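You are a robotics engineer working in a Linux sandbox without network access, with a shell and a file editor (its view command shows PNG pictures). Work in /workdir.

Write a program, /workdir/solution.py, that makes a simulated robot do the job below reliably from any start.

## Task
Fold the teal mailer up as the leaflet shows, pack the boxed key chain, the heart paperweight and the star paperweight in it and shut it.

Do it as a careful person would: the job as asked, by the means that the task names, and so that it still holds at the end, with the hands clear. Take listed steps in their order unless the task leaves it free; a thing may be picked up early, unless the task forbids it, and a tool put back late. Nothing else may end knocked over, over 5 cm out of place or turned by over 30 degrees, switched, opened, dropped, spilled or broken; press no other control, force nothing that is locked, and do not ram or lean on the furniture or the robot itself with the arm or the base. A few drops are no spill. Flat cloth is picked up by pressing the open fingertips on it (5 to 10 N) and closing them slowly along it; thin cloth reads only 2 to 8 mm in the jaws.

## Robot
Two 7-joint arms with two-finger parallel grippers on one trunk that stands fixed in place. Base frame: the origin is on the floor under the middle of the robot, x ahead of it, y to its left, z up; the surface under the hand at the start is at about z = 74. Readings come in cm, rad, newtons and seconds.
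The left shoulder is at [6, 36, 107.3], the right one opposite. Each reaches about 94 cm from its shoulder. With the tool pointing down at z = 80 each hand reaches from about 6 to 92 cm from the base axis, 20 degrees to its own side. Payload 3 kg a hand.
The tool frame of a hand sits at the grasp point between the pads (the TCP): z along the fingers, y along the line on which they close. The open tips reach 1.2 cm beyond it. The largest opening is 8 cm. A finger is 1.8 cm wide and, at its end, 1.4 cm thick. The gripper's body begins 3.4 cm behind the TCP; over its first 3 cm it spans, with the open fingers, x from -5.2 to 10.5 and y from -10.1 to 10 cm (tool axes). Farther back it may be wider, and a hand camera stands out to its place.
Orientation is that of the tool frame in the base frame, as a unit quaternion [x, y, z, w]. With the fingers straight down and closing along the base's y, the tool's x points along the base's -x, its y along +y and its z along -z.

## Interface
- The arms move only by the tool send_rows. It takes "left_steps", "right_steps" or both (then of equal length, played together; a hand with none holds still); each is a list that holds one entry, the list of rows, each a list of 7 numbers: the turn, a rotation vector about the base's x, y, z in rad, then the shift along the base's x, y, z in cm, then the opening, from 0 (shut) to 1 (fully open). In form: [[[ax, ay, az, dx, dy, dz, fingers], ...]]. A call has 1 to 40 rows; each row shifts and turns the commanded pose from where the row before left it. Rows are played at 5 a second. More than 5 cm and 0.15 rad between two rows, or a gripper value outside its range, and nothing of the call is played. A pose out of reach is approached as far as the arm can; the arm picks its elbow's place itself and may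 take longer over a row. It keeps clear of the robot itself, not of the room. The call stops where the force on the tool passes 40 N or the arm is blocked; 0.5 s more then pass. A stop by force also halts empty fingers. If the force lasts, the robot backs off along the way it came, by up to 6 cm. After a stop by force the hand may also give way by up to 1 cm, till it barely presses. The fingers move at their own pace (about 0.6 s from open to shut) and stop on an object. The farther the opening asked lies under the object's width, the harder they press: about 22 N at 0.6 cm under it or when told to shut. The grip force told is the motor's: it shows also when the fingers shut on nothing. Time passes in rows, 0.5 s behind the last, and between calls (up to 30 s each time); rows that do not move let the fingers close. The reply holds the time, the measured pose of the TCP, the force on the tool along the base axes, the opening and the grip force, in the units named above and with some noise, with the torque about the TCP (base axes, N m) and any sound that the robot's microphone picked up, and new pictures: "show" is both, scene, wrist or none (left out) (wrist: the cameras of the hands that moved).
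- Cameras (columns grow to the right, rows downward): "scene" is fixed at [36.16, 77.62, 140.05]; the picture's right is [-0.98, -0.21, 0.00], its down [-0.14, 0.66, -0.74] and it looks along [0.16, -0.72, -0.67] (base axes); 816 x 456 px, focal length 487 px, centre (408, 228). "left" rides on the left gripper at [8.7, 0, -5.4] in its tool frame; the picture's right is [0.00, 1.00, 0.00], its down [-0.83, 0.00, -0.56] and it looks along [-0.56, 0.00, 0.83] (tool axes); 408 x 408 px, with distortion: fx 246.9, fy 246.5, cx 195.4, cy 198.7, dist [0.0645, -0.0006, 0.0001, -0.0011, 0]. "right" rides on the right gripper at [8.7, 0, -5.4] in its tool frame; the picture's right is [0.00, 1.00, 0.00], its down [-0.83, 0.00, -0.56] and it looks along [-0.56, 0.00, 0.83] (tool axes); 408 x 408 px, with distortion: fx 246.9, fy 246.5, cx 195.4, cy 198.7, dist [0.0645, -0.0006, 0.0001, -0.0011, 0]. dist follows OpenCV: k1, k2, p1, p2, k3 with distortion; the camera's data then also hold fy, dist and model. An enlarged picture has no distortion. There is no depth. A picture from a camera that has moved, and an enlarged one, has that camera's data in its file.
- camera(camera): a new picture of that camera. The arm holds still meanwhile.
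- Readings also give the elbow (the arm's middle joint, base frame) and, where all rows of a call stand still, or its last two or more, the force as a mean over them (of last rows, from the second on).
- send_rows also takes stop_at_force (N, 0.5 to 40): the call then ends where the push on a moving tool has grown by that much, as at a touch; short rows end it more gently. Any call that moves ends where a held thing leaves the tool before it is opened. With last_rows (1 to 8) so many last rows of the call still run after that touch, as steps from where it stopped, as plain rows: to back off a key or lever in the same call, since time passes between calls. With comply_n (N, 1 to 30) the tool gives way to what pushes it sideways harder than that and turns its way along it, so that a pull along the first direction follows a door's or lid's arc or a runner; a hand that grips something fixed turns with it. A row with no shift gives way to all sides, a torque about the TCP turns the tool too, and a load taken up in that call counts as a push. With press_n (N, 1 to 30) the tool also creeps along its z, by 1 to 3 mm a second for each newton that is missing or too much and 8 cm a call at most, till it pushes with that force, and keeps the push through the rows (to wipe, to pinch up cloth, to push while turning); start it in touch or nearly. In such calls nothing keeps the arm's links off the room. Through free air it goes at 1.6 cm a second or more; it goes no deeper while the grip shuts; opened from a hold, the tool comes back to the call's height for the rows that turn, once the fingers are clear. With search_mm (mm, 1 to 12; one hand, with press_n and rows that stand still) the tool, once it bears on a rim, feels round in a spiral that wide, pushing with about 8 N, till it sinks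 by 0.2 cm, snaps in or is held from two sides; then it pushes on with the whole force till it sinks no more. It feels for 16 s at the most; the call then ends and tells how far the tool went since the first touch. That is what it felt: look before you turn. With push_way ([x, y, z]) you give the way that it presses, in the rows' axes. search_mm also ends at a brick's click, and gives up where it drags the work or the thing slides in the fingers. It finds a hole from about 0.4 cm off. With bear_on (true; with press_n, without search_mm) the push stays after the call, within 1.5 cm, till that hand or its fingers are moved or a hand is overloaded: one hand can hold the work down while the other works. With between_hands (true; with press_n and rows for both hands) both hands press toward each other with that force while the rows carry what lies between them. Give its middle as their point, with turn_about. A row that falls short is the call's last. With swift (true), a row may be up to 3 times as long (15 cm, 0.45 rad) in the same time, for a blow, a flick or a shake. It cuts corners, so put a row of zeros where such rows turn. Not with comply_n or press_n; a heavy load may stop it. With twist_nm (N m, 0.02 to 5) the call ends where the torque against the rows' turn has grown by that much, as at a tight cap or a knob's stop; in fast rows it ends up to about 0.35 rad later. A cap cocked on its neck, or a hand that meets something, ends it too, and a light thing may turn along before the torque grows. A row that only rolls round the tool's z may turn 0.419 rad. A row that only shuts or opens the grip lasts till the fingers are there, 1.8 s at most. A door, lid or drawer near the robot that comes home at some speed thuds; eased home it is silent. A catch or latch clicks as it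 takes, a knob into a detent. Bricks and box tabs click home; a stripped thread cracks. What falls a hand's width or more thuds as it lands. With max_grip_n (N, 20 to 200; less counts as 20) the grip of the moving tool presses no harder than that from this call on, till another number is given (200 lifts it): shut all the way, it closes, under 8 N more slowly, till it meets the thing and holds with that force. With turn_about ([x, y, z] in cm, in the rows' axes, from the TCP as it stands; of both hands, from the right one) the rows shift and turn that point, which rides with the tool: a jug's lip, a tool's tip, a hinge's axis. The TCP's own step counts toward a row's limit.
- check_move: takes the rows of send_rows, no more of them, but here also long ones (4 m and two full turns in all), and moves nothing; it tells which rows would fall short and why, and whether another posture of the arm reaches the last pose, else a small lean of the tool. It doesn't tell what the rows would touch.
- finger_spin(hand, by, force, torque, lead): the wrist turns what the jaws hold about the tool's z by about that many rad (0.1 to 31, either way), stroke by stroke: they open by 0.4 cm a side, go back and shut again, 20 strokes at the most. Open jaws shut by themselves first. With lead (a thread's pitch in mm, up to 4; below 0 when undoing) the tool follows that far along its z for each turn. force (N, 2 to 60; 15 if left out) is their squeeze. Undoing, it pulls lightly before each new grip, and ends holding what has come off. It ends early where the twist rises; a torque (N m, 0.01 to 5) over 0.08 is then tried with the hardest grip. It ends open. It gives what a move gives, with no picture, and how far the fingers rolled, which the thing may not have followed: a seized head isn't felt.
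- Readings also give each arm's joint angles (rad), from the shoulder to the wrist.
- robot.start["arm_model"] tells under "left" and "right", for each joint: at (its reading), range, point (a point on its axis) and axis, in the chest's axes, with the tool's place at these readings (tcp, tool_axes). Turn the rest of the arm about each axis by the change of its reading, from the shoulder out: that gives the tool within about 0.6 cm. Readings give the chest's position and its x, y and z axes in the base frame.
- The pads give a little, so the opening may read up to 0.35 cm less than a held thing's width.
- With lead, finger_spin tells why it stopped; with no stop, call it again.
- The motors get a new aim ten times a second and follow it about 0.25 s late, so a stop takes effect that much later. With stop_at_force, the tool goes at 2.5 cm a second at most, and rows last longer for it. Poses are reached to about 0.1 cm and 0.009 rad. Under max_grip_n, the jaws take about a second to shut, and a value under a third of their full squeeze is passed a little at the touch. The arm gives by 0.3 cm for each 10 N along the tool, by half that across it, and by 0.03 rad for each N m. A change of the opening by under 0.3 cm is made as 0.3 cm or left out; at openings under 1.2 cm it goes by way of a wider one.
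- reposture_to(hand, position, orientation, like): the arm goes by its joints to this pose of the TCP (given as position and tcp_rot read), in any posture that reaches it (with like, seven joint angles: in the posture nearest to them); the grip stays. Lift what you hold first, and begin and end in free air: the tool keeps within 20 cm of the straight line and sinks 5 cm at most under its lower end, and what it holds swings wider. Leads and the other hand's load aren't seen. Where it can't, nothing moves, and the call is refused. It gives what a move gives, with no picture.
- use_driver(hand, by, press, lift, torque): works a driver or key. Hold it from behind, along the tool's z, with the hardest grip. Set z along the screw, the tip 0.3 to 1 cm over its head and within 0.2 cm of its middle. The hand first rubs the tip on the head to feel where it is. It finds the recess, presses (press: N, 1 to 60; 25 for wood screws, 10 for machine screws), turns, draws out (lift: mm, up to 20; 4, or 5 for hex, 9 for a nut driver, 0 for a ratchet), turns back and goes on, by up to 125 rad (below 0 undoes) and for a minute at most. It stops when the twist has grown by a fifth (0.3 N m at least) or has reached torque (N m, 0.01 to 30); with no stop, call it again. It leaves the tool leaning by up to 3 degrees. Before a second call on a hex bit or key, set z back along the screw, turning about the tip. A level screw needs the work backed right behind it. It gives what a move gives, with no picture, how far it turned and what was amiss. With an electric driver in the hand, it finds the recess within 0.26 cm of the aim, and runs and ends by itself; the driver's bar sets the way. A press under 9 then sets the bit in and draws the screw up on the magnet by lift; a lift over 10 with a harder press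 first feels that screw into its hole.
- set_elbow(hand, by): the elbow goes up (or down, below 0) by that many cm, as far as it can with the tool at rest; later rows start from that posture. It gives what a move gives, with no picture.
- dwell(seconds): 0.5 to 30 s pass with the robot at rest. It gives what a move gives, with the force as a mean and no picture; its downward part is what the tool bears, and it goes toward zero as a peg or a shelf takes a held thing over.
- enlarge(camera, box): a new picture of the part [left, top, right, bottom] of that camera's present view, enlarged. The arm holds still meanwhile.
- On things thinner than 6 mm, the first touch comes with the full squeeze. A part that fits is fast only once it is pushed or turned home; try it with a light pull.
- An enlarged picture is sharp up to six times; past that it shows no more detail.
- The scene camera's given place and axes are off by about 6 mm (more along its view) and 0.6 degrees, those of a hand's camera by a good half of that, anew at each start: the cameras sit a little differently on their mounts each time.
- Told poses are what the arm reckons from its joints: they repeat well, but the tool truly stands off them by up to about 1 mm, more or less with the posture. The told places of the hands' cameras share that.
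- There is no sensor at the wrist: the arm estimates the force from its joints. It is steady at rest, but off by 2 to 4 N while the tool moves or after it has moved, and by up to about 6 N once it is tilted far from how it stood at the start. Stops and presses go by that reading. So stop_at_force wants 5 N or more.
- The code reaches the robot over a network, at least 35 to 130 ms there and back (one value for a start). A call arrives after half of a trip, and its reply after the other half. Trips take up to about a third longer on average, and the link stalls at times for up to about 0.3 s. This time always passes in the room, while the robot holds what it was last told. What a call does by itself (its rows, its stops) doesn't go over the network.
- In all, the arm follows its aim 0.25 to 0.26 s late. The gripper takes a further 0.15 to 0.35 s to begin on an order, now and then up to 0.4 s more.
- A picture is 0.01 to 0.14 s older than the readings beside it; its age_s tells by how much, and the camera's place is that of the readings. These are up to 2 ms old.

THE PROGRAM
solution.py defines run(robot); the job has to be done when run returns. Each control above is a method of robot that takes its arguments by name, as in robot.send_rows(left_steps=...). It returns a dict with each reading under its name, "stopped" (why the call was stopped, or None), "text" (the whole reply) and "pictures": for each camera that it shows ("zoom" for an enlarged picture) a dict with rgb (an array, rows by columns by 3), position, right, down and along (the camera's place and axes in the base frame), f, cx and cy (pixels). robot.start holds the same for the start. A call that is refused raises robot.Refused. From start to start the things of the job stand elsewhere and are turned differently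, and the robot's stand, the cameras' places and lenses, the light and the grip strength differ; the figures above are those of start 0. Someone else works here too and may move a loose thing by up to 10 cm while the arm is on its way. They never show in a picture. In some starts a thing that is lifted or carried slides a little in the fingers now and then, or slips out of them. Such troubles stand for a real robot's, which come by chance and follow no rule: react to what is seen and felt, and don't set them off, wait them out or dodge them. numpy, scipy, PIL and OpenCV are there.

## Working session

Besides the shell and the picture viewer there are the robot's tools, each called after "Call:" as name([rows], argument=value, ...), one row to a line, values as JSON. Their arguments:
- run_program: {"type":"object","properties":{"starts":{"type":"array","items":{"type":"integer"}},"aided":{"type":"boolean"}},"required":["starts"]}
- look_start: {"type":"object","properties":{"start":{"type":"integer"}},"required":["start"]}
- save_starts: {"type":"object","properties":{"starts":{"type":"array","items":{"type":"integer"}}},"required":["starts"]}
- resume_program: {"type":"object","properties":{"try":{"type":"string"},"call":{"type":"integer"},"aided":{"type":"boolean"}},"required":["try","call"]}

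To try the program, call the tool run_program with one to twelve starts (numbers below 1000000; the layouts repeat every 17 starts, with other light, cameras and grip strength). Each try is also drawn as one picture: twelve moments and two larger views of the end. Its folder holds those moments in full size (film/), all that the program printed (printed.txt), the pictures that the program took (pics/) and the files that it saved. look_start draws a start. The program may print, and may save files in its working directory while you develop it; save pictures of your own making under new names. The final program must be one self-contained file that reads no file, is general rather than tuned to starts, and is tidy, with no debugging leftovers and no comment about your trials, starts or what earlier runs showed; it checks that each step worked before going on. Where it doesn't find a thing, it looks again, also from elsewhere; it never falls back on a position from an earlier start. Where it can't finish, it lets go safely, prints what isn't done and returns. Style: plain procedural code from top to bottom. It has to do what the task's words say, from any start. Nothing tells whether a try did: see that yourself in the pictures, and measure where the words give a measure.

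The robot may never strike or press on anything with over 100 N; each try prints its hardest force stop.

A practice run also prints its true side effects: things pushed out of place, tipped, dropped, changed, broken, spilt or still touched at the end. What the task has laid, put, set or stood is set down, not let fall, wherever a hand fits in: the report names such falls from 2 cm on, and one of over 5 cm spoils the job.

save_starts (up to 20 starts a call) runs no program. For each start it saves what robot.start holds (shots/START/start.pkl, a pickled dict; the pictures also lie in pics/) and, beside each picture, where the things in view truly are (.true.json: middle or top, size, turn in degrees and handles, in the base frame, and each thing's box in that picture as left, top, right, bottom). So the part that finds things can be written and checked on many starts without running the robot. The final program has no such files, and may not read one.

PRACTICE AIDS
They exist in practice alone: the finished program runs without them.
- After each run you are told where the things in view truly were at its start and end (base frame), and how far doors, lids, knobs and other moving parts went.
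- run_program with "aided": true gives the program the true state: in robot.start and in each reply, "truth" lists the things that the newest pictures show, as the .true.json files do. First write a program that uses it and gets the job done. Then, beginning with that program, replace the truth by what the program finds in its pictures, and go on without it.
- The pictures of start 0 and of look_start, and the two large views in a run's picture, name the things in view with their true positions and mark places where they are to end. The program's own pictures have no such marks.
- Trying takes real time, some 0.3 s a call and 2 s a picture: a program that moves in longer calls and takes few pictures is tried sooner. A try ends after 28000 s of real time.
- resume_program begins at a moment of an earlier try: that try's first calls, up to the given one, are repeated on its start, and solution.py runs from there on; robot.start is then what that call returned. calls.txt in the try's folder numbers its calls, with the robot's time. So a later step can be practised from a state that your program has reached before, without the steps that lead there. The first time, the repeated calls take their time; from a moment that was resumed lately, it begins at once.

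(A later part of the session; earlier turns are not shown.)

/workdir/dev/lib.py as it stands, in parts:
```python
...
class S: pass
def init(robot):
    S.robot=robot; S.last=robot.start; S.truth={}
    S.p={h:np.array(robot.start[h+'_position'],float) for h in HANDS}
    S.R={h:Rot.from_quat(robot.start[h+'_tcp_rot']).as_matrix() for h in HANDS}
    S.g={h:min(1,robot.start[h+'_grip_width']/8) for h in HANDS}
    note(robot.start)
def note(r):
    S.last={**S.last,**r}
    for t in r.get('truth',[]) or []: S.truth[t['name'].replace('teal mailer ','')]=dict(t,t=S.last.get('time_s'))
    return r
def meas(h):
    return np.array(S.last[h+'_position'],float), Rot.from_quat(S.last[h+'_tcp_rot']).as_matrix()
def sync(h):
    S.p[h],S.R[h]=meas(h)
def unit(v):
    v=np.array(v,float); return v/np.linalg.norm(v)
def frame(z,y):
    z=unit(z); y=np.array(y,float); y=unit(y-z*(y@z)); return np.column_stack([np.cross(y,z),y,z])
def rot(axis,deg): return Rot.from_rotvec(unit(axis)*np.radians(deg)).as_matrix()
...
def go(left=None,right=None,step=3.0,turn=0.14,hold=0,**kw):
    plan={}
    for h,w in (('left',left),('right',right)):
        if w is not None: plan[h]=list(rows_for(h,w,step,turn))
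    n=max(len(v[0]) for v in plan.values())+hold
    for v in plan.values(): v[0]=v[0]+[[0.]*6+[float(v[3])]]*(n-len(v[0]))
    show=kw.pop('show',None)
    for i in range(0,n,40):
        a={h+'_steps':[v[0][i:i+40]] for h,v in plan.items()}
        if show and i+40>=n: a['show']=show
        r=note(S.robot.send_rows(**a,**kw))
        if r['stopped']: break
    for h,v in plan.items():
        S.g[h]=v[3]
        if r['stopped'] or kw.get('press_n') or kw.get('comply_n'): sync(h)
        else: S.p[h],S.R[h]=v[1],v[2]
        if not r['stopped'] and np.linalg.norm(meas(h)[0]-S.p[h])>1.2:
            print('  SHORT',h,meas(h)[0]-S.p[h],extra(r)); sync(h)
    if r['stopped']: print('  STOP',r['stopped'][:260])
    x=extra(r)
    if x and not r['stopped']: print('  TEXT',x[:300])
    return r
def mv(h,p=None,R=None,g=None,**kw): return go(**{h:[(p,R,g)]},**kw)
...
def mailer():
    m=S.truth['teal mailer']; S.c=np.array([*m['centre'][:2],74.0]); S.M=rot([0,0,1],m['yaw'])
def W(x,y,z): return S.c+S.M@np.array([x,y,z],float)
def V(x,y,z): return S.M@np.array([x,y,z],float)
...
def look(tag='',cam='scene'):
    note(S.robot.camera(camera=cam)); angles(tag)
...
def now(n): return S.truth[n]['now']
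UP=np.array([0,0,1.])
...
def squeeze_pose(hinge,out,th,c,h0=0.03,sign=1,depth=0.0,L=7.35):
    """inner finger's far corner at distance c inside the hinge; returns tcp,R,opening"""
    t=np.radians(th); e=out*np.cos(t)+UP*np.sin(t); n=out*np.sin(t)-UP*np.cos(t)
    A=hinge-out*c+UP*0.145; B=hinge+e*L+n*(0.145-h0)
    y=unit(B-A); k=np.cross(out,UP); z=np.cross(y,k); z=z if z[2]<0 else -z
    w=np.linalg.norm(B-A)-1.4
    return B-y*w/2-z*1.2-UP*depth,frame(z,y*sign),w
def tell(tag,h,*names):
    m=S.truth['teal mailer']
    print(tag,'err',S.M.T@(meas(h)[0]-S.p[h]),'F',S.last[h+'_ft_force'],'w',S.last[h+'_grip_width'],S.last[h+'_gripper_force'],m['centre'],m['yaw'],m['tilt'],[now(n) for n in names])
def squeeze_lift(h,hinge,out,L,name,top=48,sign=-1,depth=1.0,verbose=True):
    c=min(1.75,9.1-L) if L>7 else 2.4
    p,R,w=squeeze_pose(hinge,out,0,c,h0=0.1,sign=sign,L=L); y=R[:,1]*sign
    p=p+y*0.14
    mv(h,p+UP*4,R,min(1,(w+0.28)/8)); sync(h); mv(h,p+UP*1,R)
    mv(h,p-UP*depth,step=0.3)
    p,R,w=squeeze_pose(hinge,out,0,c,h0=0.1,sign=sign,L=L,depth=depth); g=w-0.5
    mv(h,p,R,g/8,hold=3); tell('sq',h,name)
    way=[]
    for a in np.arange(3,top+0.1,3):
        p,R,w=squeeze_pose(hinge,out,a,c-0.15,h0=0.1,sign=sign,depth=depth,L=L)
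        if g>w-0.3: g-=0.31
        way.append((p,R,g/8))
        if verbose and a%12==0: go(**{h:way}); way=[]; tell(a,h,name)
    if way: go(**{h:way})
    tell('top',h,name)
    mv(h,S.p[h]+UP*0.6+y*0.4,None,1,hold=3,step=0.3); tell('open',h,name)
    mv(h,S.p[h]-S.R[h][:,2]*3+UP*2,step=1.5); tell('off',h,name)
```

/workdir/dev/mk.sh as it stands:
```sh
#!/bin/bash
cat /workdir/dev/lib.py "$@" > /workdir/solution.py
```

```bash
cd /workdir; python3 - <<'E'
s=open('dev/lib.py').read()
s=s[:s.index('def squeeze_lift')]
s+='''def gf(h): return S.last[h+'_gripper_force']
def gw(h): return S.last[h+'_grip_width']
def chord_pose(hinge,out,th,w,L,sign,depth,h0=0.1):
    """opening w, outer pad on the edge of the flap at angle th, inner corner on the parent panel"""
    t=np.radians(th); D=w+1.4
    c=np.sqrt(D*D-(L*np.sin(t))**2)-L*np.cos(t)
    return squeeze_pose(hinge,out,th,c,h0=h0,sign=sign,depth=depth,L=L)[:2]
def squeeze_lift(h,hinge,out,L,name,top=52,sign=-1,depth=1.0,verbose=True):
    w=min(8,L+1.6)
    p,R=chord_pose(hinge,out,0,w,L,sign,0,h0=0.0)
    mv(h,p+UP*4+out*0.2,R,w/8); sync(h); mv(h,p+UP*0.8+out*0.2,R)
    p,R=chord_pose(hinge,out,0,w,L,sign,depth); p=p+out*0.2
    mv(h,p,R,step=0.3); g=w-0.4
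    while True:
        g-=0.31; mv(h,None,None,g/8,hold=3); tell('sq',h,name)
        if gf(h)>6.5 or g<w-1.6: break
    c=gw(h)+1.45-L; a0=0
    for a1 in (12,26,40,top):
        if gf(h)<7 and a0>0: g-=0.31
        way=[]
        for a in np.linspace(a0,a1,6)[1:]:
            p,R,w=squeeze_pose(hinge,out,a,c,h0=0.1,sign=sign,depth=depth,L=L); way.append((p,R,g/8))
        go(**{h:way}); a0=a1
        if verbose: tell(a1,h,name)
    mv(h,S.p[h]+UP*0.5,None,1,hold=3,step=0.3); tell('open',h,name)
    mv(h,S.p[h]-S.R[h][:,2]*3+UP*2,step=1.5); tell('off',h,name)
def pinch_pose(hinge,out,a,r,sign=1):
    a=np.radians(a); e=out*np.cos(a)+UP*np.sin(a); n=out*np.sin(a)-UP*np.cos(a)
    return hinge+e*r,frame(-e,n*sign)
'''
open('dev/lib.py','w').write(s)
E
cat > dev/e11.py <<'E'
def run(robot):
    init(robot); mailer(); h='right'; N='front wall'
    hinge=W(4,-6.15,0.145); out=V(0,-1,0)
    mv('left',[45,45,105]); mv(h,W(4,-10,10),frame([0,0,-1],V(0,1,0))); look()
    squeeze_lift(h,hinge,out,7.35,N)
    if now(N)<20: return
    def Q(a,r=6.2): return pinch_pose(hinge,out,a,r,-1)
    mailer(); hinge=W(4,-6.15,0.145)
    a=max(53,now(N)); mv(h,*Q(a,14),0.6); sync(h); mv(h,*Q(a),step=2); mv(h,None,None,0,hold=4); tell('pinch',h,N)
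    for b,wait in ((70,0),(90,0),(112,0),(112,15),(130,0),(90,0),(70,0),(55,0),(100,0),(112,0)):
        go(right=[(*Q(x),None) for x in np.linspace(a,b,int(abs(a-b)/6)+2)[1:]],hold=2); at=now(N); M=S.last[h+'_moment']
        if wait: note(robot.dwell(seconds=wait))
        mv(h,None,None,0.8,hold=3); r0=now(N); M0=S.last[h+'_moment']
        note(robot.dwell(seconds=2)); print(b,wait,'at',at,'rest',r0,now(N),'M',M[0],M0[0],S.truth['teal mailer']['centre'])
        a=max(53,now(N)); mailer(); hinge=W(4,-6.15,0.145)
        mv(h,*Q(a),step=1.5); mv(h,None,None,0,hold=4)
E
dev/mk.sh dev/e11.py
```

```text
(no output)
```

Call:
run_program(starts=[9], aided=true)

```text
start 9: the program ran to its end; ended at 22 s after 14 calls; force stops 0; side effects: none; picture: runs/017_start9/film.png
truly, at the start (base frame, cm): teal mailer middle [56.5, 16.8, 74.1], turned 1.0 degrees; boxed key chain middle [43.6, -11.7, 74.8], turned -73.0 degrees; teal mailer inside top [56.5, 17.2, 74.3], turned 1.0 degrees; heart paperweight middle [42.2, -21.9, 74.8], turned 13.0 degrees; star paperweight middle [63.8, -19.8, 74.8], turned 103.0 degrees; teal mailer left back ear middle [44.1, 26.3, 74.1], turned to 0.0 degrees (shut 90.0, open 0.0); teal mailer left outer wall middle [43.0, 16.7, 74.1], turned to 0.0 degrees (shut 90.0, open 0.0); teal mailer back wall middle [56.4, 26.6, 74.1], turned to -0.0 degrees (shut 90.0, open 0.0); teal mailer left wall top middle [39.0, 16.6, 74.1], turned to 0.0 degrees (shut 90.0, open 0.0); teal mailer left lid wing middle [44.9, 36.1, 74.1], turned to 0.0 degrees (shut 90.0, open 0.0); teal mailer left inner wall middle [35.1, 16.6, 74.1], turned to 0.0 degrees (shut 90.0, open 0.0); teal mailer left front ear middle [44.3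, 7.0, 74.1], turned to -0.0 degrees (shut 90.0, open 0.0); teal mailer lid middle [56.3, 36.2, 74.1], turned to -0.0 degrees (shut 90.0, open 0.0); teal mailer front wall middle [56.6, 7.0, 74.1], turned to 0.0 degrees (shut 90.0, open 0.0); teal mailer right back ear middle [68.7, 26.6, 74.1], turned to 0.0 degrees (shut 90.0, open 0.0); teal mailer right outer wall middle [70.0, 16.9, 74.1], turned to 0.0 degrees (shut 90.0, open 0.0)
truly, at the end (base frame, cm): teal mailer middle [56.4, 17.5, 74.2], turned 1.0 degrees; boxed key chain middle [43.6, -11.7, 74.8], turned -73.0 degrees; teal mailer inside top [56.4, 17.9, 74.3], turned 1.0 degrees; heart paperweight middle [42.2, -21.9, 74.8], turned 13.0 degrees; star paperweight middle [63.8, -19.8, 74.8], turned 103.0 degrees; teal mailer front wall middle [56.6, 7.8, 74.4], turned to 4.1 degrees (shut 90.0, open 0.0); teal mailer right front ear middle [68.9, 8.1, 74.4], turned to 0.0 degrees (shut 90.0, open 0.0); teal mailer right outer wall middle [69.9, 17.8, 74.2], turned to 0.1 degrees (shut 90.0, open 0.0); teal mailer left front ear middle [44.4, 7.6, 74.4], turned to -0.0 degrees (shut 90.0, open 0.0); teal mailer right wall top middle [73.9, 17.9, 74.2], turned to -0.1 degrees (shut 90.0, open 0.0); teal mailer back wall middle [56.2, 27.3, 74.2], turned to -0.0 degrees (shut 90.0, open 0.0); teal mailer left outer wall middle [42.9, 17.2, 74.2], turned to 0.0 degrees (shut 90.0, open 0.0); teal mailer right inner wall middle [77.8, 18.0, 74.2], turned to -0.1 degrees (shut 90.0, open 0.0); teal mailer right back ear middle [68.5, 27.4, 74.2], turned to 0.1 degrees (shut 90.0, open 0.0); teal mailer left wall top middle [38.9, 17.1, 74.2], turned to -0.0 degrees (shut 90.0, open 0.0); teal mailer left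 back ear middle [43.9, 26.9, 74.2], turned to 0.2 degrees (shut 90.0, open 0.0)
truly, parts that move: teal mailer left back ear turns from 90 (shut) to 0 (open) degrees: 0 at the start, 0 to 0.2 on the way, 0.2 at the end; teal mailer left outer wall turns from 90 (shut) to 0 (open) degrees: 0 at the start, 0 to 0.2 on the way, 0 at the end; teal mailer back wall turns from 90 (shut) to 0 (open) degrees: -0 at the start, -0.1 to -0 on the way, -0 at the end; teal mailer left wall top turns from 90 (shut) to 0 (open) degrees: 0 at the start, 0 to 0 on the way, -0 at the end; teal mailer left lid wing turns from 90 (shut) to 0 (open) degrees: 0 at the start, 0 to 0 on the way, 0 at the end; teal mailer left inner wall turns from 90 (shut) to 0 (open) degrees: 0 at the start, 0 to 0 on the way, 0 at the end; teal mailer left front ear turns from 90 (shut) to 0 (open) degrees: -0 at the start, -0 to -0 on the way, -0 at the end; teal mailer lid turns from 90 (shut) to 0 (open) degrees: -0 at the start, -0 to -0 on the way, -0 at the end
 {} [([56.5, 16.8, 74.1], 1.0, 0)]
sq err [0.15 0.09 0.97] F [-5.7, -3.3, 19.0] w 7.33 1.2 [56.6, 17.0, 74.2] 1.0 0 [0.0]
sq err [0.16 0.1  0.97] F [-5.7, -2.4, 18.9] w 7.29 7.6 [56.6, 17.0, 74.2] 1.0 0 [0.1]
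12 err [0.16 0.14 0.71] F [-0.8, -0.4, 12.2] w 7.23 6.9 [56.6, 17.0, 74.1] 1.0 0 [9.4]
26 err [0.24 0.15 0.7 ] F [2.4, 1.4, 8.9] w 6.63 0.0 [56.6, 17.1, 74.1] 1.0 0 [4.0]
40 err [0.2  0.17 0.61] F [-1.0, -1.7, 10.8] w 6.2 0.0 [56.6, 17.1, 74.1] 1.0 0 [4.0]
52 err [ 0.07 -0.32  0.32] F [3.2, 1.4, 7.8] w 5.87 0.0 [56.5, 17.0, 74.1] 1.0 0 [4.0]
open err [ 0.13 -0.42  0.39] F [3.1, -0.9, 9.9] w 7.85 0.0 [56.5, 17.5, 74.1] 1.0 0 [4.1]
  SHORT right [-0.26 -2.29 -3.36] right hand out of reach, approached as far as the arm can: row 2 (row 2: the arm is stretched; short by 1.2 cm and 0.0 rad)
  TEXT right hand out of reach, approached as far as the arm can: row 2 (row 2: the arm is stretched; short by 1.2 cm and 0.0 rad)
off err [0. 0. 0.] F [0.1, 0.1, -0.8] w 7.99 0.0 [56.4, 17.5, 74.2] 1.0 0 [4.1]
```

```bash
cd /workdir; cat > dev/e11.py <<'E'
def lift(h,hinge,out,L,name,a0,top=50,sign=-1,depth=1.4):
    t=np.radians(a0); Lh=L*np.cos(t); w=min(8,Lh+1.6)
    y=unit(out+UP*(-0.02)); R=frame(np.cross(y,np.cross(out,UP))*(1 if np.cross(y,np.cross(out,UP))[2]<0 else -1),y*sign)
    p=hinge+out*(Lh+0.25-w/2)+UP*1.27
    mv(h,p+UP*3,R,w/8); sync(h); mv(h,p+UP*0.8,R)
    mv(h,p-UP*depth,R,step=0.3); g=w-0.55
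    while True:
        g-=0.31; mv(h,None,None,g/8,hold=3); tell('sq',h,name)
        if gf(h)>10 or g<w-2: break
    p0=S.p[h].copy(); A=p0+UP*depth-y*(gw(h)/2+1.4)+R[:,2]*1.2; c=(hinge-A)@out; k=np.cross(out,UP)
    def tilt(a): return np.degrees(np.arctan2(L*np.sin(np.radians(a)),c+L*np.cos(np.radians(a))))
    print('c',c); w0=gw(h)
    for a1 in np.arange(a0+7,top+1,7):
        if gf(h)<10: g-=0.31
        Q=rot(k,tilt(a1)-tilt(a0)); ww=gw(h)
        mv(h,A+Q@(p0+UP*depth-A-y*(w0-ww)/2)-UP*(depth+0.3),Q@R,g/8,turn=0.04); tell(round(a1),h,name)
        if gf(h)<1: break
    mv(h,S.p[h]+UP*1.2,None,1,hold=3,step=0.3); tell('open',h,name)
    mv(h,S.p[h]+UP*3,step=1.5); tell('off',h,name)
def run(robot):
    init(robot); mailer(); h='right'; N='front wall'
    hinge=W(-4,-6.15,0.145); out=V(0,-1,0)
    mv('left',[45,45,105]); mv(h,W(-4,-10,10),frame([0,0,-1],V(0,1,0))); look()
    for k in range(3):
        mailer(); hinge=W(-4,-6.15,0.145)
        lift(h,hinge,out,7.35,N,now(N))
        if now(N)>20: break
    else: return
    def Q(a,r=6.2): return pinch_pose(hinge,out,a,r,-1)
    mailer(); hinge=W(-4,-6.15,0.145)
    a=max(53,now(N)); mv(h,S.p[h]+UP*3); mv(h,*Q(a,12),1); sync(h); mv(h,*Q(a),step=2); mv(h,None,None,0,hold=4); tell('pinch',h,N)
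    for b,wait in ((70,0),(90,0),(112,0),(112,15),(130,0),(90,0),(70,0),(55,0),(100,0),(112,0)):
        go(right=[(*Q(x),None) for x in np.linspace(a,b,int(abs(a-b)/6)+2)[1:]],hold=2); at=now(N); M=S.last[h+'_moment']
        if wait: note(robot.dwell(seconds=wait))
        mv(h,None,None,1,hold=3); r0=now(N); M0=S.last[h+'_moment']
        note(robot.dwell(seconds=2)); print(b,wait,'at',at,'rest',r0,now(N),'M',M[0],M0[0],S.truth['teal mailer']['centre'])
        a=max(53,now(N)); mailer(); hinge=W(-4,-6.15,0.145)
        mv(h,*Q(a),step=1.5); mv(h,None,None,0,hold=4)
E
dev/mk.sh dev/e11.py
```

```text
(no output)
```

Call:
run_program(starts=[9], aided=true)

```text
start 9: the program ran to its end; ended at 50 s after 36 calls; force stops 3, the hardest at 40 N; side effects: none; picture: runs/018_start9/film.png
truly, at the start (base frame, cm): teal mailer middle [56.5, 16.8, 74.1], turned 1.0 degrees; boxed key chain middle [43.6, -11.7, 74.8], turned -73.0 degrees; teal mailer inside top [56.5, 17.2, 74.3], turned 1.0 degrees; heart paperweight middle [42.2, -21.9, 74.8], turned 13.0 degrees; star paperweight middle [63.8, -19.8, 74.8], turned 103.0 degrees; teal mailer left back ear middle [44.1, 26.3, 74.1], turned to 0.0 degrees (shut 90.0, open 0.0); teal mailer left outer wall middle [43.0, 16.7, 74.1], turned to 0.0 degrees (shut 90.0, open 0.0); teal mailer back wall middle [56.4, 26.6, 74.1], turned to -0.0 degrees (shut 90.0, open 0.0); teal mailer left wall top middle [39.0, 16.6, 74.1], turned to 0.0 degrees (shut 90.0, open 0.0); teal mailer left lid wing middle [44.9, 36.1, 74.1], turned to 0.0 degrees (shut 90.0, open 0.0); teal mailer left inner wall middle [35.1, 16.6, 74.1], turned to 0.0 degrees (shut 90.0, open 0.0); teal mailer left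 front ear middle [44.3, 7.0, 74.1], turned to -0.0 degrees (shut 90.0, open 0.0); teal mailer lid middle [56.3, 36.2, 74.1], turned to -0.0 degrees (shut 90.0, open 0.0); teal mailer front wall middle [56.6, 7.0, 74.1], turned to 0.0 degrees (shut 90.0, open 0.0); teal mailer right back ear middle [68.7, 26.6, 74.1], turned to 0.0 degrees (shut 90.0, open 0.0); teal mailer right outer wall middle [70.0, 16.9, 74.1], turned to 0.0 degrees (shut 90.0, open 0.0)
truly, at the end (base frame, cm): teal mailer middle [56.7, 21.6, 74.2], turned 1.0 degrees; boxed key chain middle [43.6, -11.7, 74.8], turned -73.0 degrees; teal mailer inside top [56.7, 22.0, 74.3], turned 1.0 degrees; heart paperweight middle [42.2, -21.9, 74.8], turned 13.0 degrees; teal mailer front wall middle [56.8, 11.8, 74.2], turned to 0.2 degrees (shut 90.0, open 0.0); teal mailer left front ear middle [44.5, 11.8, 74.2], turned to 0.3 degrees (shut 90.0, open 0.0); teal mailer left outer wall middle [43.2, 21.4, 74.2], turned to 0.0 degrees (shut 90.0, open 0.0); teal mailer right front ear middle [69.0, 12.1, 74.2], turned to 0.5 degrees (shut 90.0, open 0.0); teal mailer left wall top middle [39.2, 21.4, 74.2], turned to -0.0 degrees (shut 90.0, open 0.0); teal mailer left inner wall middle [35.3, 21.3, 74.2], turned to -0.0 degrees (shut 90.0, open 0.0); teal mailer right outer wall middle [70.2, 21.7, 74.2], turned to 0.1 degrees (shut 90.0, open 0.0); teal mailer back wall middle [56.6, 31.4, 74.2], turned to -0.0 degrees (shut 90.0, open 0.0); teal mailer left back ear middle [44.3, 31.1, 74.2], turned to 0.0 degrees (shut 90.0, open 0.0); teal mailer right wall top middle [74.2, 21.8, 74.2], turned to -0.0 degrees (shut 90.0, open 0.0); teal mailer right back ear middle [68.8, 31.4, 74.2], turned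 to 0.1 degrees (shut 90.0, open 0.0); teal mailer right inner wall middle [78.1, 21.8, 74.2], turned to -0.0 degrees (shut 90.0, open 0.0)
truly, parts that move: teal mailer left back ear turns from 90 (shut) to 0 (open) degrees: 0 at the start, 0 to 0 on the way, 0 at the end; teal mailer left outer wall turns from 90 (shut) to 0 (open) degrees: 0 at the start, 0 to 0.2 on the way, 0 at the end; teal mailer back wall turns from 90 (shut) to 0 (open) degrees: -0 at the start, -0.1 to -0 on the way, -0 at the end; teal mailer left wall top turns from 90 (shut) to 0 (open) degrees: 0 at the start, 0 to 0 on the way, -0 at the end; teal mailer left lid wing turns from 90 (shut) to 0 (open) degrees: 0 at the start, 0 to 0 on the way, 0 at the end; teal mailer left inner wall turns from 90 (shut) to 0 (open) degrees: 0 at the start, 0 to 0 on the way, -0 at the end; teal mailer left front ear turns from 90 (shut) to 0 (open) degrees: -0 at the start, -0 to 0.3 on the way, 0.3 at the end; teal mailer lid turns from 90 (shut) to 0 (open) degrees: -0 at the start, -0 to -0 on the way, -0 at the end
7.82 0.6 [56.5, 17.3, 74.2] 1.0 0 [0.2]
sq err [0.   0.   0.02] F [-1.3, -1.0, 1.0] w 6.8 0.6 [56.5, 17.3, 74.2] 1.0 0 [0.1]
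sq err [0.01 0.01 0.  ] F [-0.8, -0.9, 2.9] w 6.53 1.8 [56.6, 17.3, 74.2] 1.0 0 [0.0]
sq err [ 0.01 -0.    0.02] F [-1.8, -1.2, 3.6] w 6.27 1.3 [56.6, 17.4, 74.2] 1.0 0 [0.0]
sq err [ 0.01 -0.02  0.02] F [-1.7, -1.3, 3.9] w 5.87 0.2 [56.6, 17.6, 74.2] 1.0 0 [0.0]
c 0.8241873374959845
7 err [0.04 0.04 0.24] F [0.0, -2.6, 7.8] w 5.54 0.1 [56.6, 17.6, 74.2] 1.0 0 [0.0]
open err [-0.06 -0.01 -0.11] F [0.0, -0.5, 0.1] w 7.99 0.0 [56.5, 18.6, 74.2] 1.0 0 [0.2]
off err [-0.05 -0.01 -0.07] F [0.1, -0.6, 0.7] w 7.99 0.1 [56.5, 18.6, 74.2] 1.0 0 [0.2]
  SHORT right [0.13 0.07 1.33] 
  STOP stopped in row 1 (right hand): the force on the tool passed its limit at 40 N (the readings are from after the stop); the commanded pose is now the measured one
sq err [0. 0. 0.] F [-0.1, 0.3, 2.1] w 7.82 0.1 [56.5, 19.0, 74.2] 1.0 0 [0.0]
sq err [-0.01  0.    0.02] F [-0.8, -0.3, 1.0] w 6.83 0.2 [56.5, 19.0, 74.2] 1.0 0 [0.0]
sq err [0. 0. 0.] F [0.0, -0.8, 3.0] w 6.53 0.0 [56.5, 19.1, 74.2] 1.0 0 [0.0]
sq err [-0.   -0.01  0.  ] F [-0.5, -1.0, 2.6] w 6.2 0.0 [56.5, 19.3, 74.2] 1.0 0 [0.0]
sq err [ 0.01 -0.02  0.02] F [-0.3, -1.6, 3.0] w 5.91 0.0 [56.5, 19.4, 74.2] 1.0 0 [0.0]
c 0.8627841000837289
7 err [0.03 0.05 0.2 ] F [-0.6, -3.0, 7.5] w 5.54 0.1 [56.6, 19.6, 74.2] 1.0 0 [0.0]
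open err [-0.03  0.01 -0.1 ] F [-0.1, 0.2, -0.1] w 7.99 0.0 [56.6, 20.0, 74.2] 0.0 0 [0.2]
off err [-0.01  0.03 -0.09] F [0.5, -0.6, 0.5] w 7.99 0.1 [56.6, 20.0, 74.2] 0.0 0 [0.2]
  SHORT right [0.03 0.09 1.33] 
  STOP stopped in row 1 (right hand): the force on the tool passed its limit at 40 N (the readings are from after the stop); the commanded pose is now the measured one
sq err [0. 0. 0.] F [0.3, 0.2, 1.7] w 7.62 0.1 [56.6, 20.3, 74.2] 1.0 0 [0.0]
sq err [ 0.01 -0.03  0.01] F [0.6, -0.1, 0.6] w 6.83 0.0 [56.6, 20.4, 74.2] 1.0 0 [0.1]
sq err [ 0.09 -0.01 -0.02] F [0.1, 0.4, 2.4] w 6.57 1.6 [56.7, 20.6, 74.1] 1.0 0 [0.0]
sq err [ 0.05 -0.02  0.01] F [-0.8, -0.2, 3.0] w 6.24 2.3 [56.6, 20.7, 74.1] 1.0 0 [0.0]
sq err [ 0.06 -0.05  0.01] F [-0.4, -0.4, 3.0] w 5.94 0.1 [56.6, 20.9, 74.2] 1.0 0 [0.0]
c 0.9120807678285545
7 err [0.07 0.05 0.22] F [-0.2, -0.2, 5.6] w 5.64 0.1 [56.6, 21.1, 74.2] 1.0 0 [0.0]
open err [ 0.03 -0.03 -0.08] F [0.5, -0.5, -0.3] w 7.99 0.1 [56.7, 21.6, 74.2] 1.0 0 [0.2]
off err [ 0.05 -0.03 -0.08] F [0.8, -2.0, 0.6] w 7.99 0.1 [56.7, 21.6, 74.2] 1.0 0 [0.2]
```

```bash
cd /workdir; head -8 runs/018_start9/printed.txt; head -12 runs/018_start9/calls.txt | cut -c1-400
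```

```text
 {} [([56.5, 16.8, 74.1], 1.0, 0)]
  SHORT right [0.03 0.08 1.33] 
  STOP stopped in row 1 (right hand): the force on the tool passed its limit at 40 N (the readings are from after the stop); the commanded pose is now the measured one
sq err [0. 0. 0.] F [-0.4, -2.8, 2.9] w 7.82 0.6 [56.5, 17.3, 74.2] 1.0 0 [0.2]
sq err [0.   0.   0.02] F [-1.3, -1.0, 1.0] w 6.8 0.6 [56.5, 17.3, 74.2] 1.0 0 [0.1]
sq err [0.01 0.01 0.  ] F [-0.8, -0.9, 2.9] w 6.53 1.8 [56.6, 17.3, 74.2] 1.0 0 [0.0]
sq err [ 0.01 -0.    0.02] F [-1.8, -1.2, 3.6] w 6.27 1.3 [56.6, 17.4, 74.2] 1.0 0 [0.0]
sq err [ 0.01 -0.02  0.02] F [-1.7, -1.3, 3.9] w 5.87 0.2 [56.6, 17.6, 74.2] 1.0 0 [0.0]
1 2.2 s send_rows
2 5.1 s send_rows
3 5.2 s camera
4 6.2 s send_rows
5 6.9 s send_rows
6 9.1 s send_rows
7 10.1 s send_rows
8 11.7 s send_rows
9 13.0 s send_rows
10 14.4 s send_rows
11 15.8 s send_rows
12 17.1 s send_rows
```

```bash
cd /workdir; python3 - <<'E'
s=open('dev/e11.py').read()
s=s.replace("depth=1.4","depth=1.0").replace("Lh+0.25-w/2","Lh+0.05-w/2").replace("g=w-0.55","g=w").replace("if gf(h)>10 or g<w-2","if gf(h)>7.5 or g<w-1.3").replace("if gf(h)<10: g-=0.31","if gf(h)<6.5: g-=0.31").replace("a0+7,top+1,7","a0+5,top+1,5").replace("w=min(8,Lh+1.6)","w=8")
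open('dev/e11.py','w').write(s)
s=open('dev/lib.py').read()
s=s.replace("S.p[h])>1.2:","S.p[h])>1.7:")
s=s.replace("""print(tag,'err',S.M.T@(meas(h)[0]-S.p[h]),'F',S.last[h+'_ft_force'],'w',S.last[h+'_grip_width'],S.last[h+'_gripper_force'],m['centre'],m['yaw'],m['tilt'],[now(n) for n in names])""",
"""f=lambda v:','.join('%.1f'%x for x in v)
    print(tag,'e',f(S.M.T@(meas(h)[0]-S.p[h])),'F',f(S.M.T@S.last[h+'_ft_force']),'w',S.last[h+'_grip_width'],S.last[h+'_gripper_force'],'@',f(m['centre']),m['yaw'],m['tilt'],f([now(n) for n in names]))""")
open('dev/lib.py','w').write(s)
E
dev/mk.sh dev/e11.py
```

```text
(no output)
```

Call:
run_program(starts=[9], aided=true)

```text
start 9: the program ran to its end; ended at 44 s after 34 calls; force stops 2, the hardest at 40 N; side effects: none; picture: runs/019_start9/film.png
truly, at the start (base frame, cm): teal mailer middle [56.5, 16.8, 74.1], turned 1.0 degrees; boxed key chain middle [43.6, -11.7, 74.8], turned -73.0 degrees; teal mailer inside top [56.5, 17.2, 74.3], turned 1.0 degrees; heart paperweight middle [42.2, -21.9, 74.8], turned 13.0 degrees; star paperweight middle [63.8, -19.8, 74.8], turned 103.0 degrees; teal mailer left back ear middle [44.1, 26.3, 74.1], turned to 0.0 degrees (shut 90.0, open 0.0); teal mailer left outer wall middle [43.0, 16.7, 74.1], turned to 0.0 degrees (shut 90.0, open 0.0); teal mailer back wall middle [56.4, 26.6, 74.1], turned to -0.0 degrees (shut 90.0, open 0.0); teal mailer left wall top middle [39.0, 16.6, 74.1], turned to 0.0 degrees (shut 90.0, open 0.0); teal mailer left lid wing middle [44.9, 36.1, 74.1], turned to 0.0 degrees (shut 90.0, open 0.0); teal mailer left inner wall middle [35.1, 16.6, 74.1], turned to 0.0 degrees (shut 90.0, open 0.0); teal mailer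 left front ear middle [44.3, 7.0, 74.1], turned to -0.0 degrees (shut 90.0, open 0.0); teal mailer lid middle [56.3, 36.2, 74.1], turned to -0.0 degrees (shut 90.0, open 0.0); teal mailer front wall middle [56.6, 7.0, 74.1], turned to 0.0 degrees (shut 90.0, open 0.0); teal mailer right back ear middle [68.7, 26.6, 74.1], turned to 0.0 degrees (shut 90.0, open 0.0); teal mailer right outer wall middle [70.0, 16.9, 74.1], turned to 0.0 degrees (shut 90.0, open 0.0)
truly, at the end (base frame, cm): teal mailer middle [56.8, 18.6, 74.2], turned 1.0 degrees; boxed key chain middle [43.6, -11.7, 74.8], turned -73.0 degrees; teal mailer inside top [56.8, 19.0, 74.3], turned 1.0 degrees; heart paperweight middle [42.2, -21.9, 74.8], turned 13.0 degrees; teal mailer front wall middle [57.0, 8.9, 74.9], turned to 11.3 degrees (shut 90.0, open 0.0); teal mailer left front ear middle [44.8, 8.7, 74.8], turned to 0.0 degrees (shut 90.0, open 0.0); teal mailer left outer wall middle [43.3, 18.3, 74.2], turned to 0.1 degrees (shut 90.0, open 0.0); teal mailer right front ear middle [69.3, 9.4, 74.8], turned to -0.0 degrees (shut 90.0, open 0.0); teal mailer left wall top middle [39.3, 18.2, 74.2], turned to -0.0 degrees (shut 90.0, open 0.0); teal mailer back wall middle [56.5, 28.5, 74.2], turned to 0.0 degrees (shut 90.0, open 0.0); teal mailer right outer wall middle [70.3, 19.0, 74.2], turned to 0.1 degrees (shut 90.0, open 0.0); teal mailer left inner wall middle [35.4, 18.1, 74.2], turned to -0.0 degrees (shut 90.0, open 0.0); teal mailer left back ear middle [44.3, 28.0, 74.2], turned to 0.2 degrees (shut 90.0, open 0.0); teal mailer right wall top middle [74.3, 19.1, 74.2], turned to -0.1 degrees (shut 90.0, open 0.0); teal mailer right back ear middle [68.8, 28.6, 74.2],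 turned to 0.3 degrees (shut 90.0, open 0.0); teal mailer right inner wall middle [78.2, 19.2, 74.2], turned to -0.1 degrees (shut 90.0, open 0.0)
truly, parts that move: teal mailer left back ear turns from 90 (shut) to 0 (open) degrees: 0 at the start, 0 to 0.2 on the way, 0.2 at the end; teal mailer left outer wall turns from 90 (shut) to 0 (open) degrees: 0 at the start, 0 to 0.2 on the way, 0.1 at the end; teal mailer back wall turns from 90 (shut) to 0 (open) degrees: -0 at the start, -0 to -0 on the way, 0 at the end; teal mailer left wall top turns from 90 (shut) to 0 (open) degrees: 0 at the start, -0.1 to 0 on the way, -0 at the end; teal mailer left lid wing turns from 90 (shut) to 0 (open) degrees: 0 at the start, 0 to 0 on the way, 0 at the end; teal mailer left inner wall turns from 90 (shut) to 0 (open) degrees: 0 at the start, -0.1 to 0 on the way, -0 at the end; teal mailer left front ear turns from 90 (shut) to 0 (open) degrees: -0 at the start, -0 to -0 on the way, 0 at the end; teal mailer lid turns from 90 (shut) to 0 (open) degrees: -0 at the start, -0 to -0 on the way, -0 at the end
 {} [([56.5, 16.8, 74.1], 1.0, 0)]
sq e 0.1,0.1,0.9 F -4.3,-5.0,19.0 w 7.85 4.7 @ 56.5,16.9,74.1 1.0 0 0.0
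sq e 0.1,0.0,0.9 F -3.2,-5.3,18.7 w 7.69 8.1 @ 56.6,16.9,74.1 1.0 0 0.0
c 1.8679465160346587
5 e 0.2,0.0,1.1 F -4.1,-7.5,21.1 w 7.66 7.4 @ 56.6,16.9,74.1 1.0 0 2.8
10 e 0.2,0.1,0.9 F -4.3,-6.9,19.2 w 7.66 6.5 @ 56.6,17.0,74.1 1.0 0 6.9
15 e 0.2,0.1,0.9 F -1.8,-5.9,17.1 w 7.59 5.1 @ 56.6,17.1,74.1 1.0 0 11.2
20 e 0.3,0.1,0.9 F -1.2,-4.9,17.2 w 7.42 9.3 @ 56.6,17.2,74.1 1.0 0 15.5
25 e 0.3,0.0,0.9 F -0.9,-6.6,17.7 w 7.39 7.7 @ 56.6,17.2,74.1 1.0 0 20.5
30 e 0.3,0.1,0.9 F -1.3,-7.4,18.7 w 7.33 7.0 @ 56.6,17.2,74.1 1.0 0 25.6
35 e 0.3,0.1,0.9 F -1.4,-7.3,18.7 w 7.23 3.5 @ 56.6,17.3,74.1 1.0 0 30.0
40 e 0.3,0.2,0.8 F -0.7,-3.5,17.3 w 6.53 0.0 @ 56.6,17.1,74.1 1.0 0 8.7
open e 0.1,0.1,0.2 F 0.7,0.3,4.6 w 7.99 0.0 @ 56.6,17.5,74.1 1.0 0 8.8
off e 0.0,0.0,-0.1 F -0.9,0.1,-0.7 w 7.99 0.0 @ 56.6,17.5,74.2 1.0 0 8.8
sq e 0.0,0.1,0.9 F -5.6,-4.4,19.7 w 7.89 7.1 @ 56.6,17.5,74.1 1.0 0 8.7
sq e 0.1,0.1,0.9 F -5.1,-6.2,19.8 w 7.79 11.0 @ 56.6,17.5,74.1 1.0 0 8.7
c 2.0044579154014954
  STOP stopped in row 2 (right hand): the force on the tool passed its limit at 40 N (the readings are from after the stop); the commanded pose is now the measured one
14 e 0.0,0.0,0.0 F -1.1,-1.4,2.4 w 7.66 0.1 @ 56.6,18.1,74.2 1.0 0 10.3
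open e 0.0,-0.1,-0.1 F -0.4,-1.1,-0.5 w 7.99 0.1 @ 56.6,18.1,74.2 1.0 0 10.3
off e 0.1,-0.0,-0.0 F -0.0,-0.3,0.3 w 7.99 0.1 @ 56.6,18.1,74.2 1.0 0 10.3
sq e 0.0,0.0,0.9 F -3.7,-5.3,19.0 w 7.79 3.8 @ 56.7,18.2,74.1 1.0 0 10.2
sq e 0.1,-0.0,0.9 F -4.6,-7.1,19.3 w 7.69 8.1 @ 56.7,18.2,74.1 1.0 0 10.2
c 1.986391487223126
  STOP stopped in row 2 (right hand): the force on the tool passed its limit at 40 N (the readings are from after the stop); the commanded pose is now the measured one
15 e 0.0,0.0,0.0 F 0.5,-1.0,0.2 w 7.99 0.1 @ 56.8,18.6,74.2 1.0 0 11.3
open e 0.0,-0.1,-0.0 F -0.1,-1.5,0.6 w 7.99 0.1 @ 56.8,18.6,74.2 1.0 0 11.3
off e 0.0,-0.1,0.0 F -0.5,-1.1,0.4 w 7.99 0.0 @ 56.8,18.6,74.2 1.0 0 11.3
```

```bash
cd /workdir; head -c 2000 runs/019_start9/printed.txt
```

```text
 {} [([56.5, 16.8, 74.1], 1.0, 0)]
sq e 0.1,0.1,0.9 F -4.3,-5.0,19.0 w 7.85 4.7 @ 56.5,16.9,74.1 1.0 0 0.0
sq e 0.1,0.0,0.9 F -3.2,-5.3,18.7 w 7.69 8.1 @ 56.6,16.9,74.1 1.0 0 0.0
c 1.8679465160346587
5 e 0.2,0.0,1.1 F -4.1,-7.5,21.1 w 7.66 7.4 @ 56.6,16.9,74.1 1.0 0 2.8
10 e 0.2,0.1,0.9 F -4.3,-6.9,19.2 w 7.66 6.5 @ 56.6,17.0,74.1 1.0 0 6.9
15 e 0.2,0.1,0.9 F -1.8,-5.9,17.1 w 7.59 5.1 @ 56.6,17.1,74.1 1.0 0 11.2
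20 e 0.3,0.1,0.9 F -1.2,-4.9,17.2 w 7.42 9.3 @ 56.6,17.2,74.1 1.0 0 15.5
25 e 0.3,0.0,0.9 F -0.9,-6.6,17.7 w 7.39 7.7 @ 56.6,17.2,74.1 1.0 0 20.5
30 e 0.3,0.1,0.9 F -1.3,-7.4,18.7 w 7.33 7.0 @ 56.6,17.2,74.1 1.0 0 25.6
35 e 0.3,0.1,0.9 F -1.4,-7.3,18.7 w 7.23 3.5 @ 56.6,17.3,74.1 1.0 0 30.0
40 e 0.3,0.2,0.8 F -0.7,-3.5,17.3 w 6.53 0.0 @ 56.6,17.1,74.1 1.0 0 8.7
open e 0.1,0.1,0.2 F 0.7,0.3,4.6 w 7.99 0.0 @ 56.6,17.5,74.1 1.0 0 8.8
off e 0.0,0.0,-0.1 F -0.9,0.1,-0.7 w 7.99 0.0 @ 56.6,17.5,74.2 1.0 0 8.8
sq e 0.0,0.1,0.9 F -5.6,-4.4,19.7 w 7.89 7.1 @ 56.6,17.5,74.1 1.0 0 8.7
sq e 0.1,0.1,0.9 F -5.1,-6.2,19.8 w 7.79 11.0 @ 56.6,17.5,74.1 1.0 0 8.7
c 2.0044579154014954
  STOP stopped in row 2 (right hand): the force on the tool passed its limit at 40 N (the readings are from after the stop); the commanded pose is now the measured one
14 e 0.0,0.0,0.0 F -1.1,-1.4,2.4 w 7.66 0.1 @ 56.6,18.1,74.2 1.0 0 10.3
open e 0.0,-0.1,-0.1 F -0.4,-1.1,-0.5 w 7.99 0.1 @ 56.6,18.1,74.2 1.0 0 10.3
off e 0.1,-0.0,-0.0 F -0.0,-0.3,0.3 w 7.99 0.1 @ 56.6,18.1,74.2 1.0 0 10.3
sq e 0.0,0.0,0.9 F -3.7,-5.3,19.0 w 7.79 3.8 @ 56.7,18.2,74.1 1.0 0 10.2
sq e 0.1,-0.0,0.9 F -4.6,-7.1,19.3 w 7.69 8.1 @ 56.7,18.2,74.1 1.0 0 10.2
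c 1.986391487223126
  STOP stopped in row 2 (right hand): the force on the tool passed its limit at 40 N (the readings are from after the stop); the commanded pose is now the measured one
15 e 0.0,0.0,0.0 F 0.5,-1.0,0.2 w 7.99 0.1 @ 56.8,18.6,74.2 1.0 0 11.3
open e 0.0,-0.1,-0.0 F -0.1,-1.5,0.6 w 7.99 0.1 @ 56.8,18.6,74.2 1.0 0 11.3
off e 0.0,-0.1,0.0 F -0.5,-1.1,0.4 w
```

```bash
cd /workdir; cat > dev/e12.py <<'E'
def lift(h,hinge,out,L,name,top=80,sign=-1,depth=0.65,tmax=32):
    w=7.6; k=np.cross(out,UP)
    R=rot(k,-1.2)@frame(-UP,out*sign); y=R[:,1]*sign
    p=hinge+out*(L+0.1-w/2)+UP*1.27
    mv(h,p+UP*3,R,w/8); sync(h); mv(h,p+UP*0.8,R)
    mv(h,p-UP*depth,R,step=0.3); g=w
    while True:
        g-=0.31; mv(h,None,None,g/8,hold=3); tell('sq',h,name)
        if gf(h)>4.5 or g<w-1.3: break
    w0=gw(h); A=p-y*(w0/2+1.4)+R[:,2]*1.2; c=(hinge-A)@out
    print('c',c)
    for a1 in np.arange(5,top+1,5):
        a=np.radians(a1); B=np.array([c+L*np.cos(a),L*np.sin(a)])
        t=min(tmax,np.degrees(np.arctan2(B[1],B[0]))); ww=B@[np.cos(np.radians(t)),np.sin(np.radians(t))]-(c+L-w0)
        if g>ww-0.15: g=min(g-0.31,ww-0.2)
        Q=rot(k,t)
        mv(h,A+Q@(p-A-y*(w0-ww)/2)-UP*depth,Q@R,g/8,turn=0.03); tell(round(a1),h,name)
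        if now(name)<a1-15: break
    mv(h,S.p[h]+UP*1.2,None,None,step=0.3); mv(h,None,None,1,hold=2); tell('open',h,name)
    mv(h,S.p[h]+UP*3-S.R[h][:,2]*2,step=1.5); tell('off',h,name)
def run(robot):
    init(robot); mailer(); h='right'; N='left front ear'
    hinge=W(-9.5,-9.3,0.145); out=V(-1,0,0)
    mv('left',[45,45,105]); mv(h,W(-11,-10,10),frame([0,0,-1],V(1,0,0))); look()
    lift(h,hinge,out,5.75,N)
    if now(N)<20: return
    def Q(a,r=4.8): return pinch_pose(hinge,out,a,r,-1)
    mailer(); hinge=W(-9.5,-9.3,0.145)
    a=max(57,now(N)); mv(h,S.p[h]+UP*3); mv(h,*Q(a,11),0.7); sync(h); mv(h,*Q(a),step=2); mv(h,None,None,0,hold=4); tell('pinch',h,N)
    for b,wait in ((90,0),(112,0),(112,15),(122,0),(90,0),(70,0),(57,0),(100,0),(112,0)):
        go(right=[(*Q(x),None) for x in np.linspace(a,b,int(abs(a-b)/6)+2)[1:]],hold=2); at=now(N); M=S.last[h+'_moment']
        if wait: note(robot.dwell(seconds=wait))
        mv(h,None,None,0.7,hold=3); r0=now(N); M0=S.last[h+'_moment']
        note(robot.dwell(seconds=2)); print(b,wait,'at',at,'rest',r0,now(N),'M',M[1],M0[1],S.truth['teal mailer']['centre'])
        a=max(57,now(N)); mailer(); hinge=W(-9.5,-9.3,0.145)
        mv(h,*Q(a),step=1.5); mv(h,None,None,0,hold=4)
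E
dev/mk.sh dev/e12.py
```

```text
(no output)
```

Call:
run_program(starts=[9], aided=true)

```text
start 9: the program ran to its end; ended at 24 s after 18 calls; force stops 0; side effects: none; picture: runs/020_start9/film.png
truly, at the start (base frame, cm): teal mailer middle [56.5, 16.8, 74.1], turned 1.0 degrees; boxed key chain middle [43.6, -11.7, 74.8], turned -73.0 degrees; teal mailer inside top [56.5, 17.2, 74.3], turned 1.0 degrees; heart paperweight middle [42.2, -21.9, 74.8], turned 13.0 degrees; star paperweight middle [63.8, -19.8, 74.8], turned 103.0 degrees; teal mailer left back ear middle [44.1, 26.3, 74.1], turned to 0.0 degrees (shut 90.0, open 0.0); teal mailer left outer wall middle [43.0, 16.7, 74.1], turned to 0.0 degrees (shut 90.0, open 0.0); teal mailer back wall middle [56.4, 26.6, 74.1], turned to -0.0 degrees (shut 90.0, open 0.0); teal mailer left wall top middle [39.0, 16.6, 74.1], turned to 0.0 degrees (shut 90.0, open 0.0); teal mailer left lid wing middle [44.9, 36.1, 74.1], turned to 0.0 degrees (shut 90.0, open 0.0); teal mailer left inner wall middle [35.1, 16.6, 74.1], turned to 0.0 degrees (shut 90.0, open 0.0); teal mailer left front ear middle [44.3, 7.0, 74.1], turned to -0.0 degrees (shut 90.0, open 0.0); teal mailer lid middle [56.3, 36.2, 74.1], turned to -0.0 degrees (shut 90.0, open 0.0); teal mailer front wall middle [56.6, 7.0, 74.1], turned to 0.0 degrees (shut 90.0, open 0.0); teal mailer right back ear middle [68.7, 26.6, 74.1], turned to 0.0 degrees (shut 90.0, open 0.0); teal mailer right outer wall middle [70.0, 16.9, 74.1], turned to 0.0 degrees (shut 90.0, open 0.0)
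truly, at the end (base frame, cm): teal mailer middle [56.5, 16.8, 74.2], turned 0.0 degrees; boxed key chain middle [43.6, -11.7, 74.8], turned -73.0 degrees; teal mailer inside top [56.5, 17.2, 74.3], turned 0.0 degrees; heart paperweight middle [42.2, -21.9, 74.8], turned 13.0 degrees; teal mailer left front ear middle [44.4, 7.0, 74.7], turned to 11.0 degrees (shut 90.0, open 0.0); teal mailer front wall middle [56.6, 7.0, 74.2], turned to 0.0 degrees (shut 90.0, open 0.0); teal mailer left outer wall middle [43.0, 16.7, 74.2], turned to 0.0 degrees (shut 90.0, open 0.0); teal mailer left wall top middle [39.1, 16.6, 74.2], turned to -0.0 degrees (shut 90.0, open 0.0); teal mailer left inner wall middle [35.1, 16.6, 74.2], turned to -0.0 degrees (shut 90.0, open 0.0); teal mailer left back ear middle [44.2, 26.3, 74.2], turned to 0.0 degrees (shut 90.0, open 0.0); teal mailer back wall middle [56.5, 26.6, 74.2], turned to -0.0 degrees (shut 90.0, open 0.0); teal mailer right front ear middle [68.9, 7.2, 74.2], turned to 0.0 degrees (shut 90.0, open 0.0); teal mailer right outer wall middle [70.0, 16.9, 74.2], turned to 0.0 degrees (shut 90.0, open 0.0); teal mailer right wall top middle [74.0, 16.9, 74.2], turned to -0.0 degrees (shut 90.0, open 0.0); teal mailer right back ear middle [68.7, 26.5, 74.2], turned to 0.0 degrees (shut 90.0, open 0.0); teal mailer left lid wing middle [45.0, 36.1, 74.2], turned to 0.0 degrees (shut 90.0, open 0.0)
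truly, parts that move: teal mailer left back ear turns from 90 (shut) to 0 (open) degrees: 0 at the start, 0 to 0 on the way, 0 at the end; teal mailer left outer wall turns from 90 (shut) to 0 (open) degrees: 0 at the start, 0 to 0 on the way, 0 at the end; teal mailer back wall turns from 90 (shut) to 0 (open) degrees: -0 at the start, -0 to -0 on the way, -0 at the end; teal mailer left wall top turns from 90 (shut) to 0 (open) degrees: 0 at the start, 0 to 0 on the way, -0 at the end; teal mailer left lid wing turns from 90 (shut) to 0 (open) degrees: 0 at the start, 0 to 0 on the way, 0 at the end; teal mailer left inner wall turns from 90 (shut) to 0 (open) degrees: 0 at the start, 0 to 0 on the way, -0 at the end; teal mailer left front ear turns from 90 (shut) to 0 (open) degrees: -0 at the start, -0 to 33.4 on the way, 11 at the end; teal mailer lid turns from 90 (shut) to 0 (open) degrees: -0 at the start, -0 to -0 on the way, -0 at the end
 {} [([56.5, 16.8, 74.1], 1.0, 0)]
sq e 0.1,-0.0,0.6 F -4.2,-2.8,13.9 w 7.59 7.7 @ 56.6,16.8,74.2 1.0 0 0.0
c 3.1689915545118517
5 e 0.1,-0.0,0.5 F -2.8,-3.0,10.3 w 7.56 6.8 @ 56.6,16.8,74.2 1.0 0 4.5
10 e 0.1,-0.0,0.5 F -2.6,-2.3,10.7 w 7.52 6.4 @ 56.6,16.8,74.2 1.0 0 8.6
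15 e 0.1,0.0,0.4 F -2.8,-2.1,9.3 w 7.49 4.9 @ 56.6,16.8,74.2 1.0 0 13.5
20 e 0.1,0.0,0.5 F -4.2,-1.6,9.6 w 7.42 3.4 @ 56.6,16.8,74.2 1.0 0 18.6
25 e 0.1,0.0,0.4 F -2.6,-1.6,9.8 w 7.23 5.3 @ 56.7,16.8,74.2 1.0 0 23.4
30 e 0.1,0.0,0.4 F -2.9,-2.9,11.8 w 7.13 3.0 @ 56.7,16.8,74.2 1.0 0 28.3
35 e 0.1,0.0,0.5 F -2.9,-2.9,11.4 w 7.06 1.2 @ 56.7,16.8,74.2 1.0 0 33.4
40 e 0.1,0.0,0.4 F 1.1,0.2,8.3 w 6.6 0.1 @ 56.6,16.8,74.2 1.0 0 11.0
open e 0.0,-0.1,0.0 F 0.2,-0.5,0.1 w 7.95 0.1 @ 56.5,16.8,74.2 0.0 0 11.0
off e -0.1,-0.1,-0.0 F -0.1,0.0,0.8 w 7.95 0.0 @ 56.5,16.8,74.2 0.0 0 11.0
```

```bash
cd /workdir; python3 - <<'E'
s=open('dev/e12.py').read()
s=s.replace("""        if g>ww-0.15: g=min(g-0.31,ww-0.2)
        Q=rot(k,t)
        mv(h,A+Q@(p-A-y*(w0-ww)/2)-UP*depth,Q@R,g/8,turn=0.03)""","""        way=[]
        while g>ww-0.25: g-=0.31
        Q=rot(k,t)
        go(**{h:[(None,None,g/8),(A+Q@(p-A-y*(w0-ww)/2)-UP*depth,Q@R,g/8)]},turn=0.03)""")
open('dev/e12.py','w').write(s)
E
dev/mk.sh dev/e12.py
```

```text
(no output)
```

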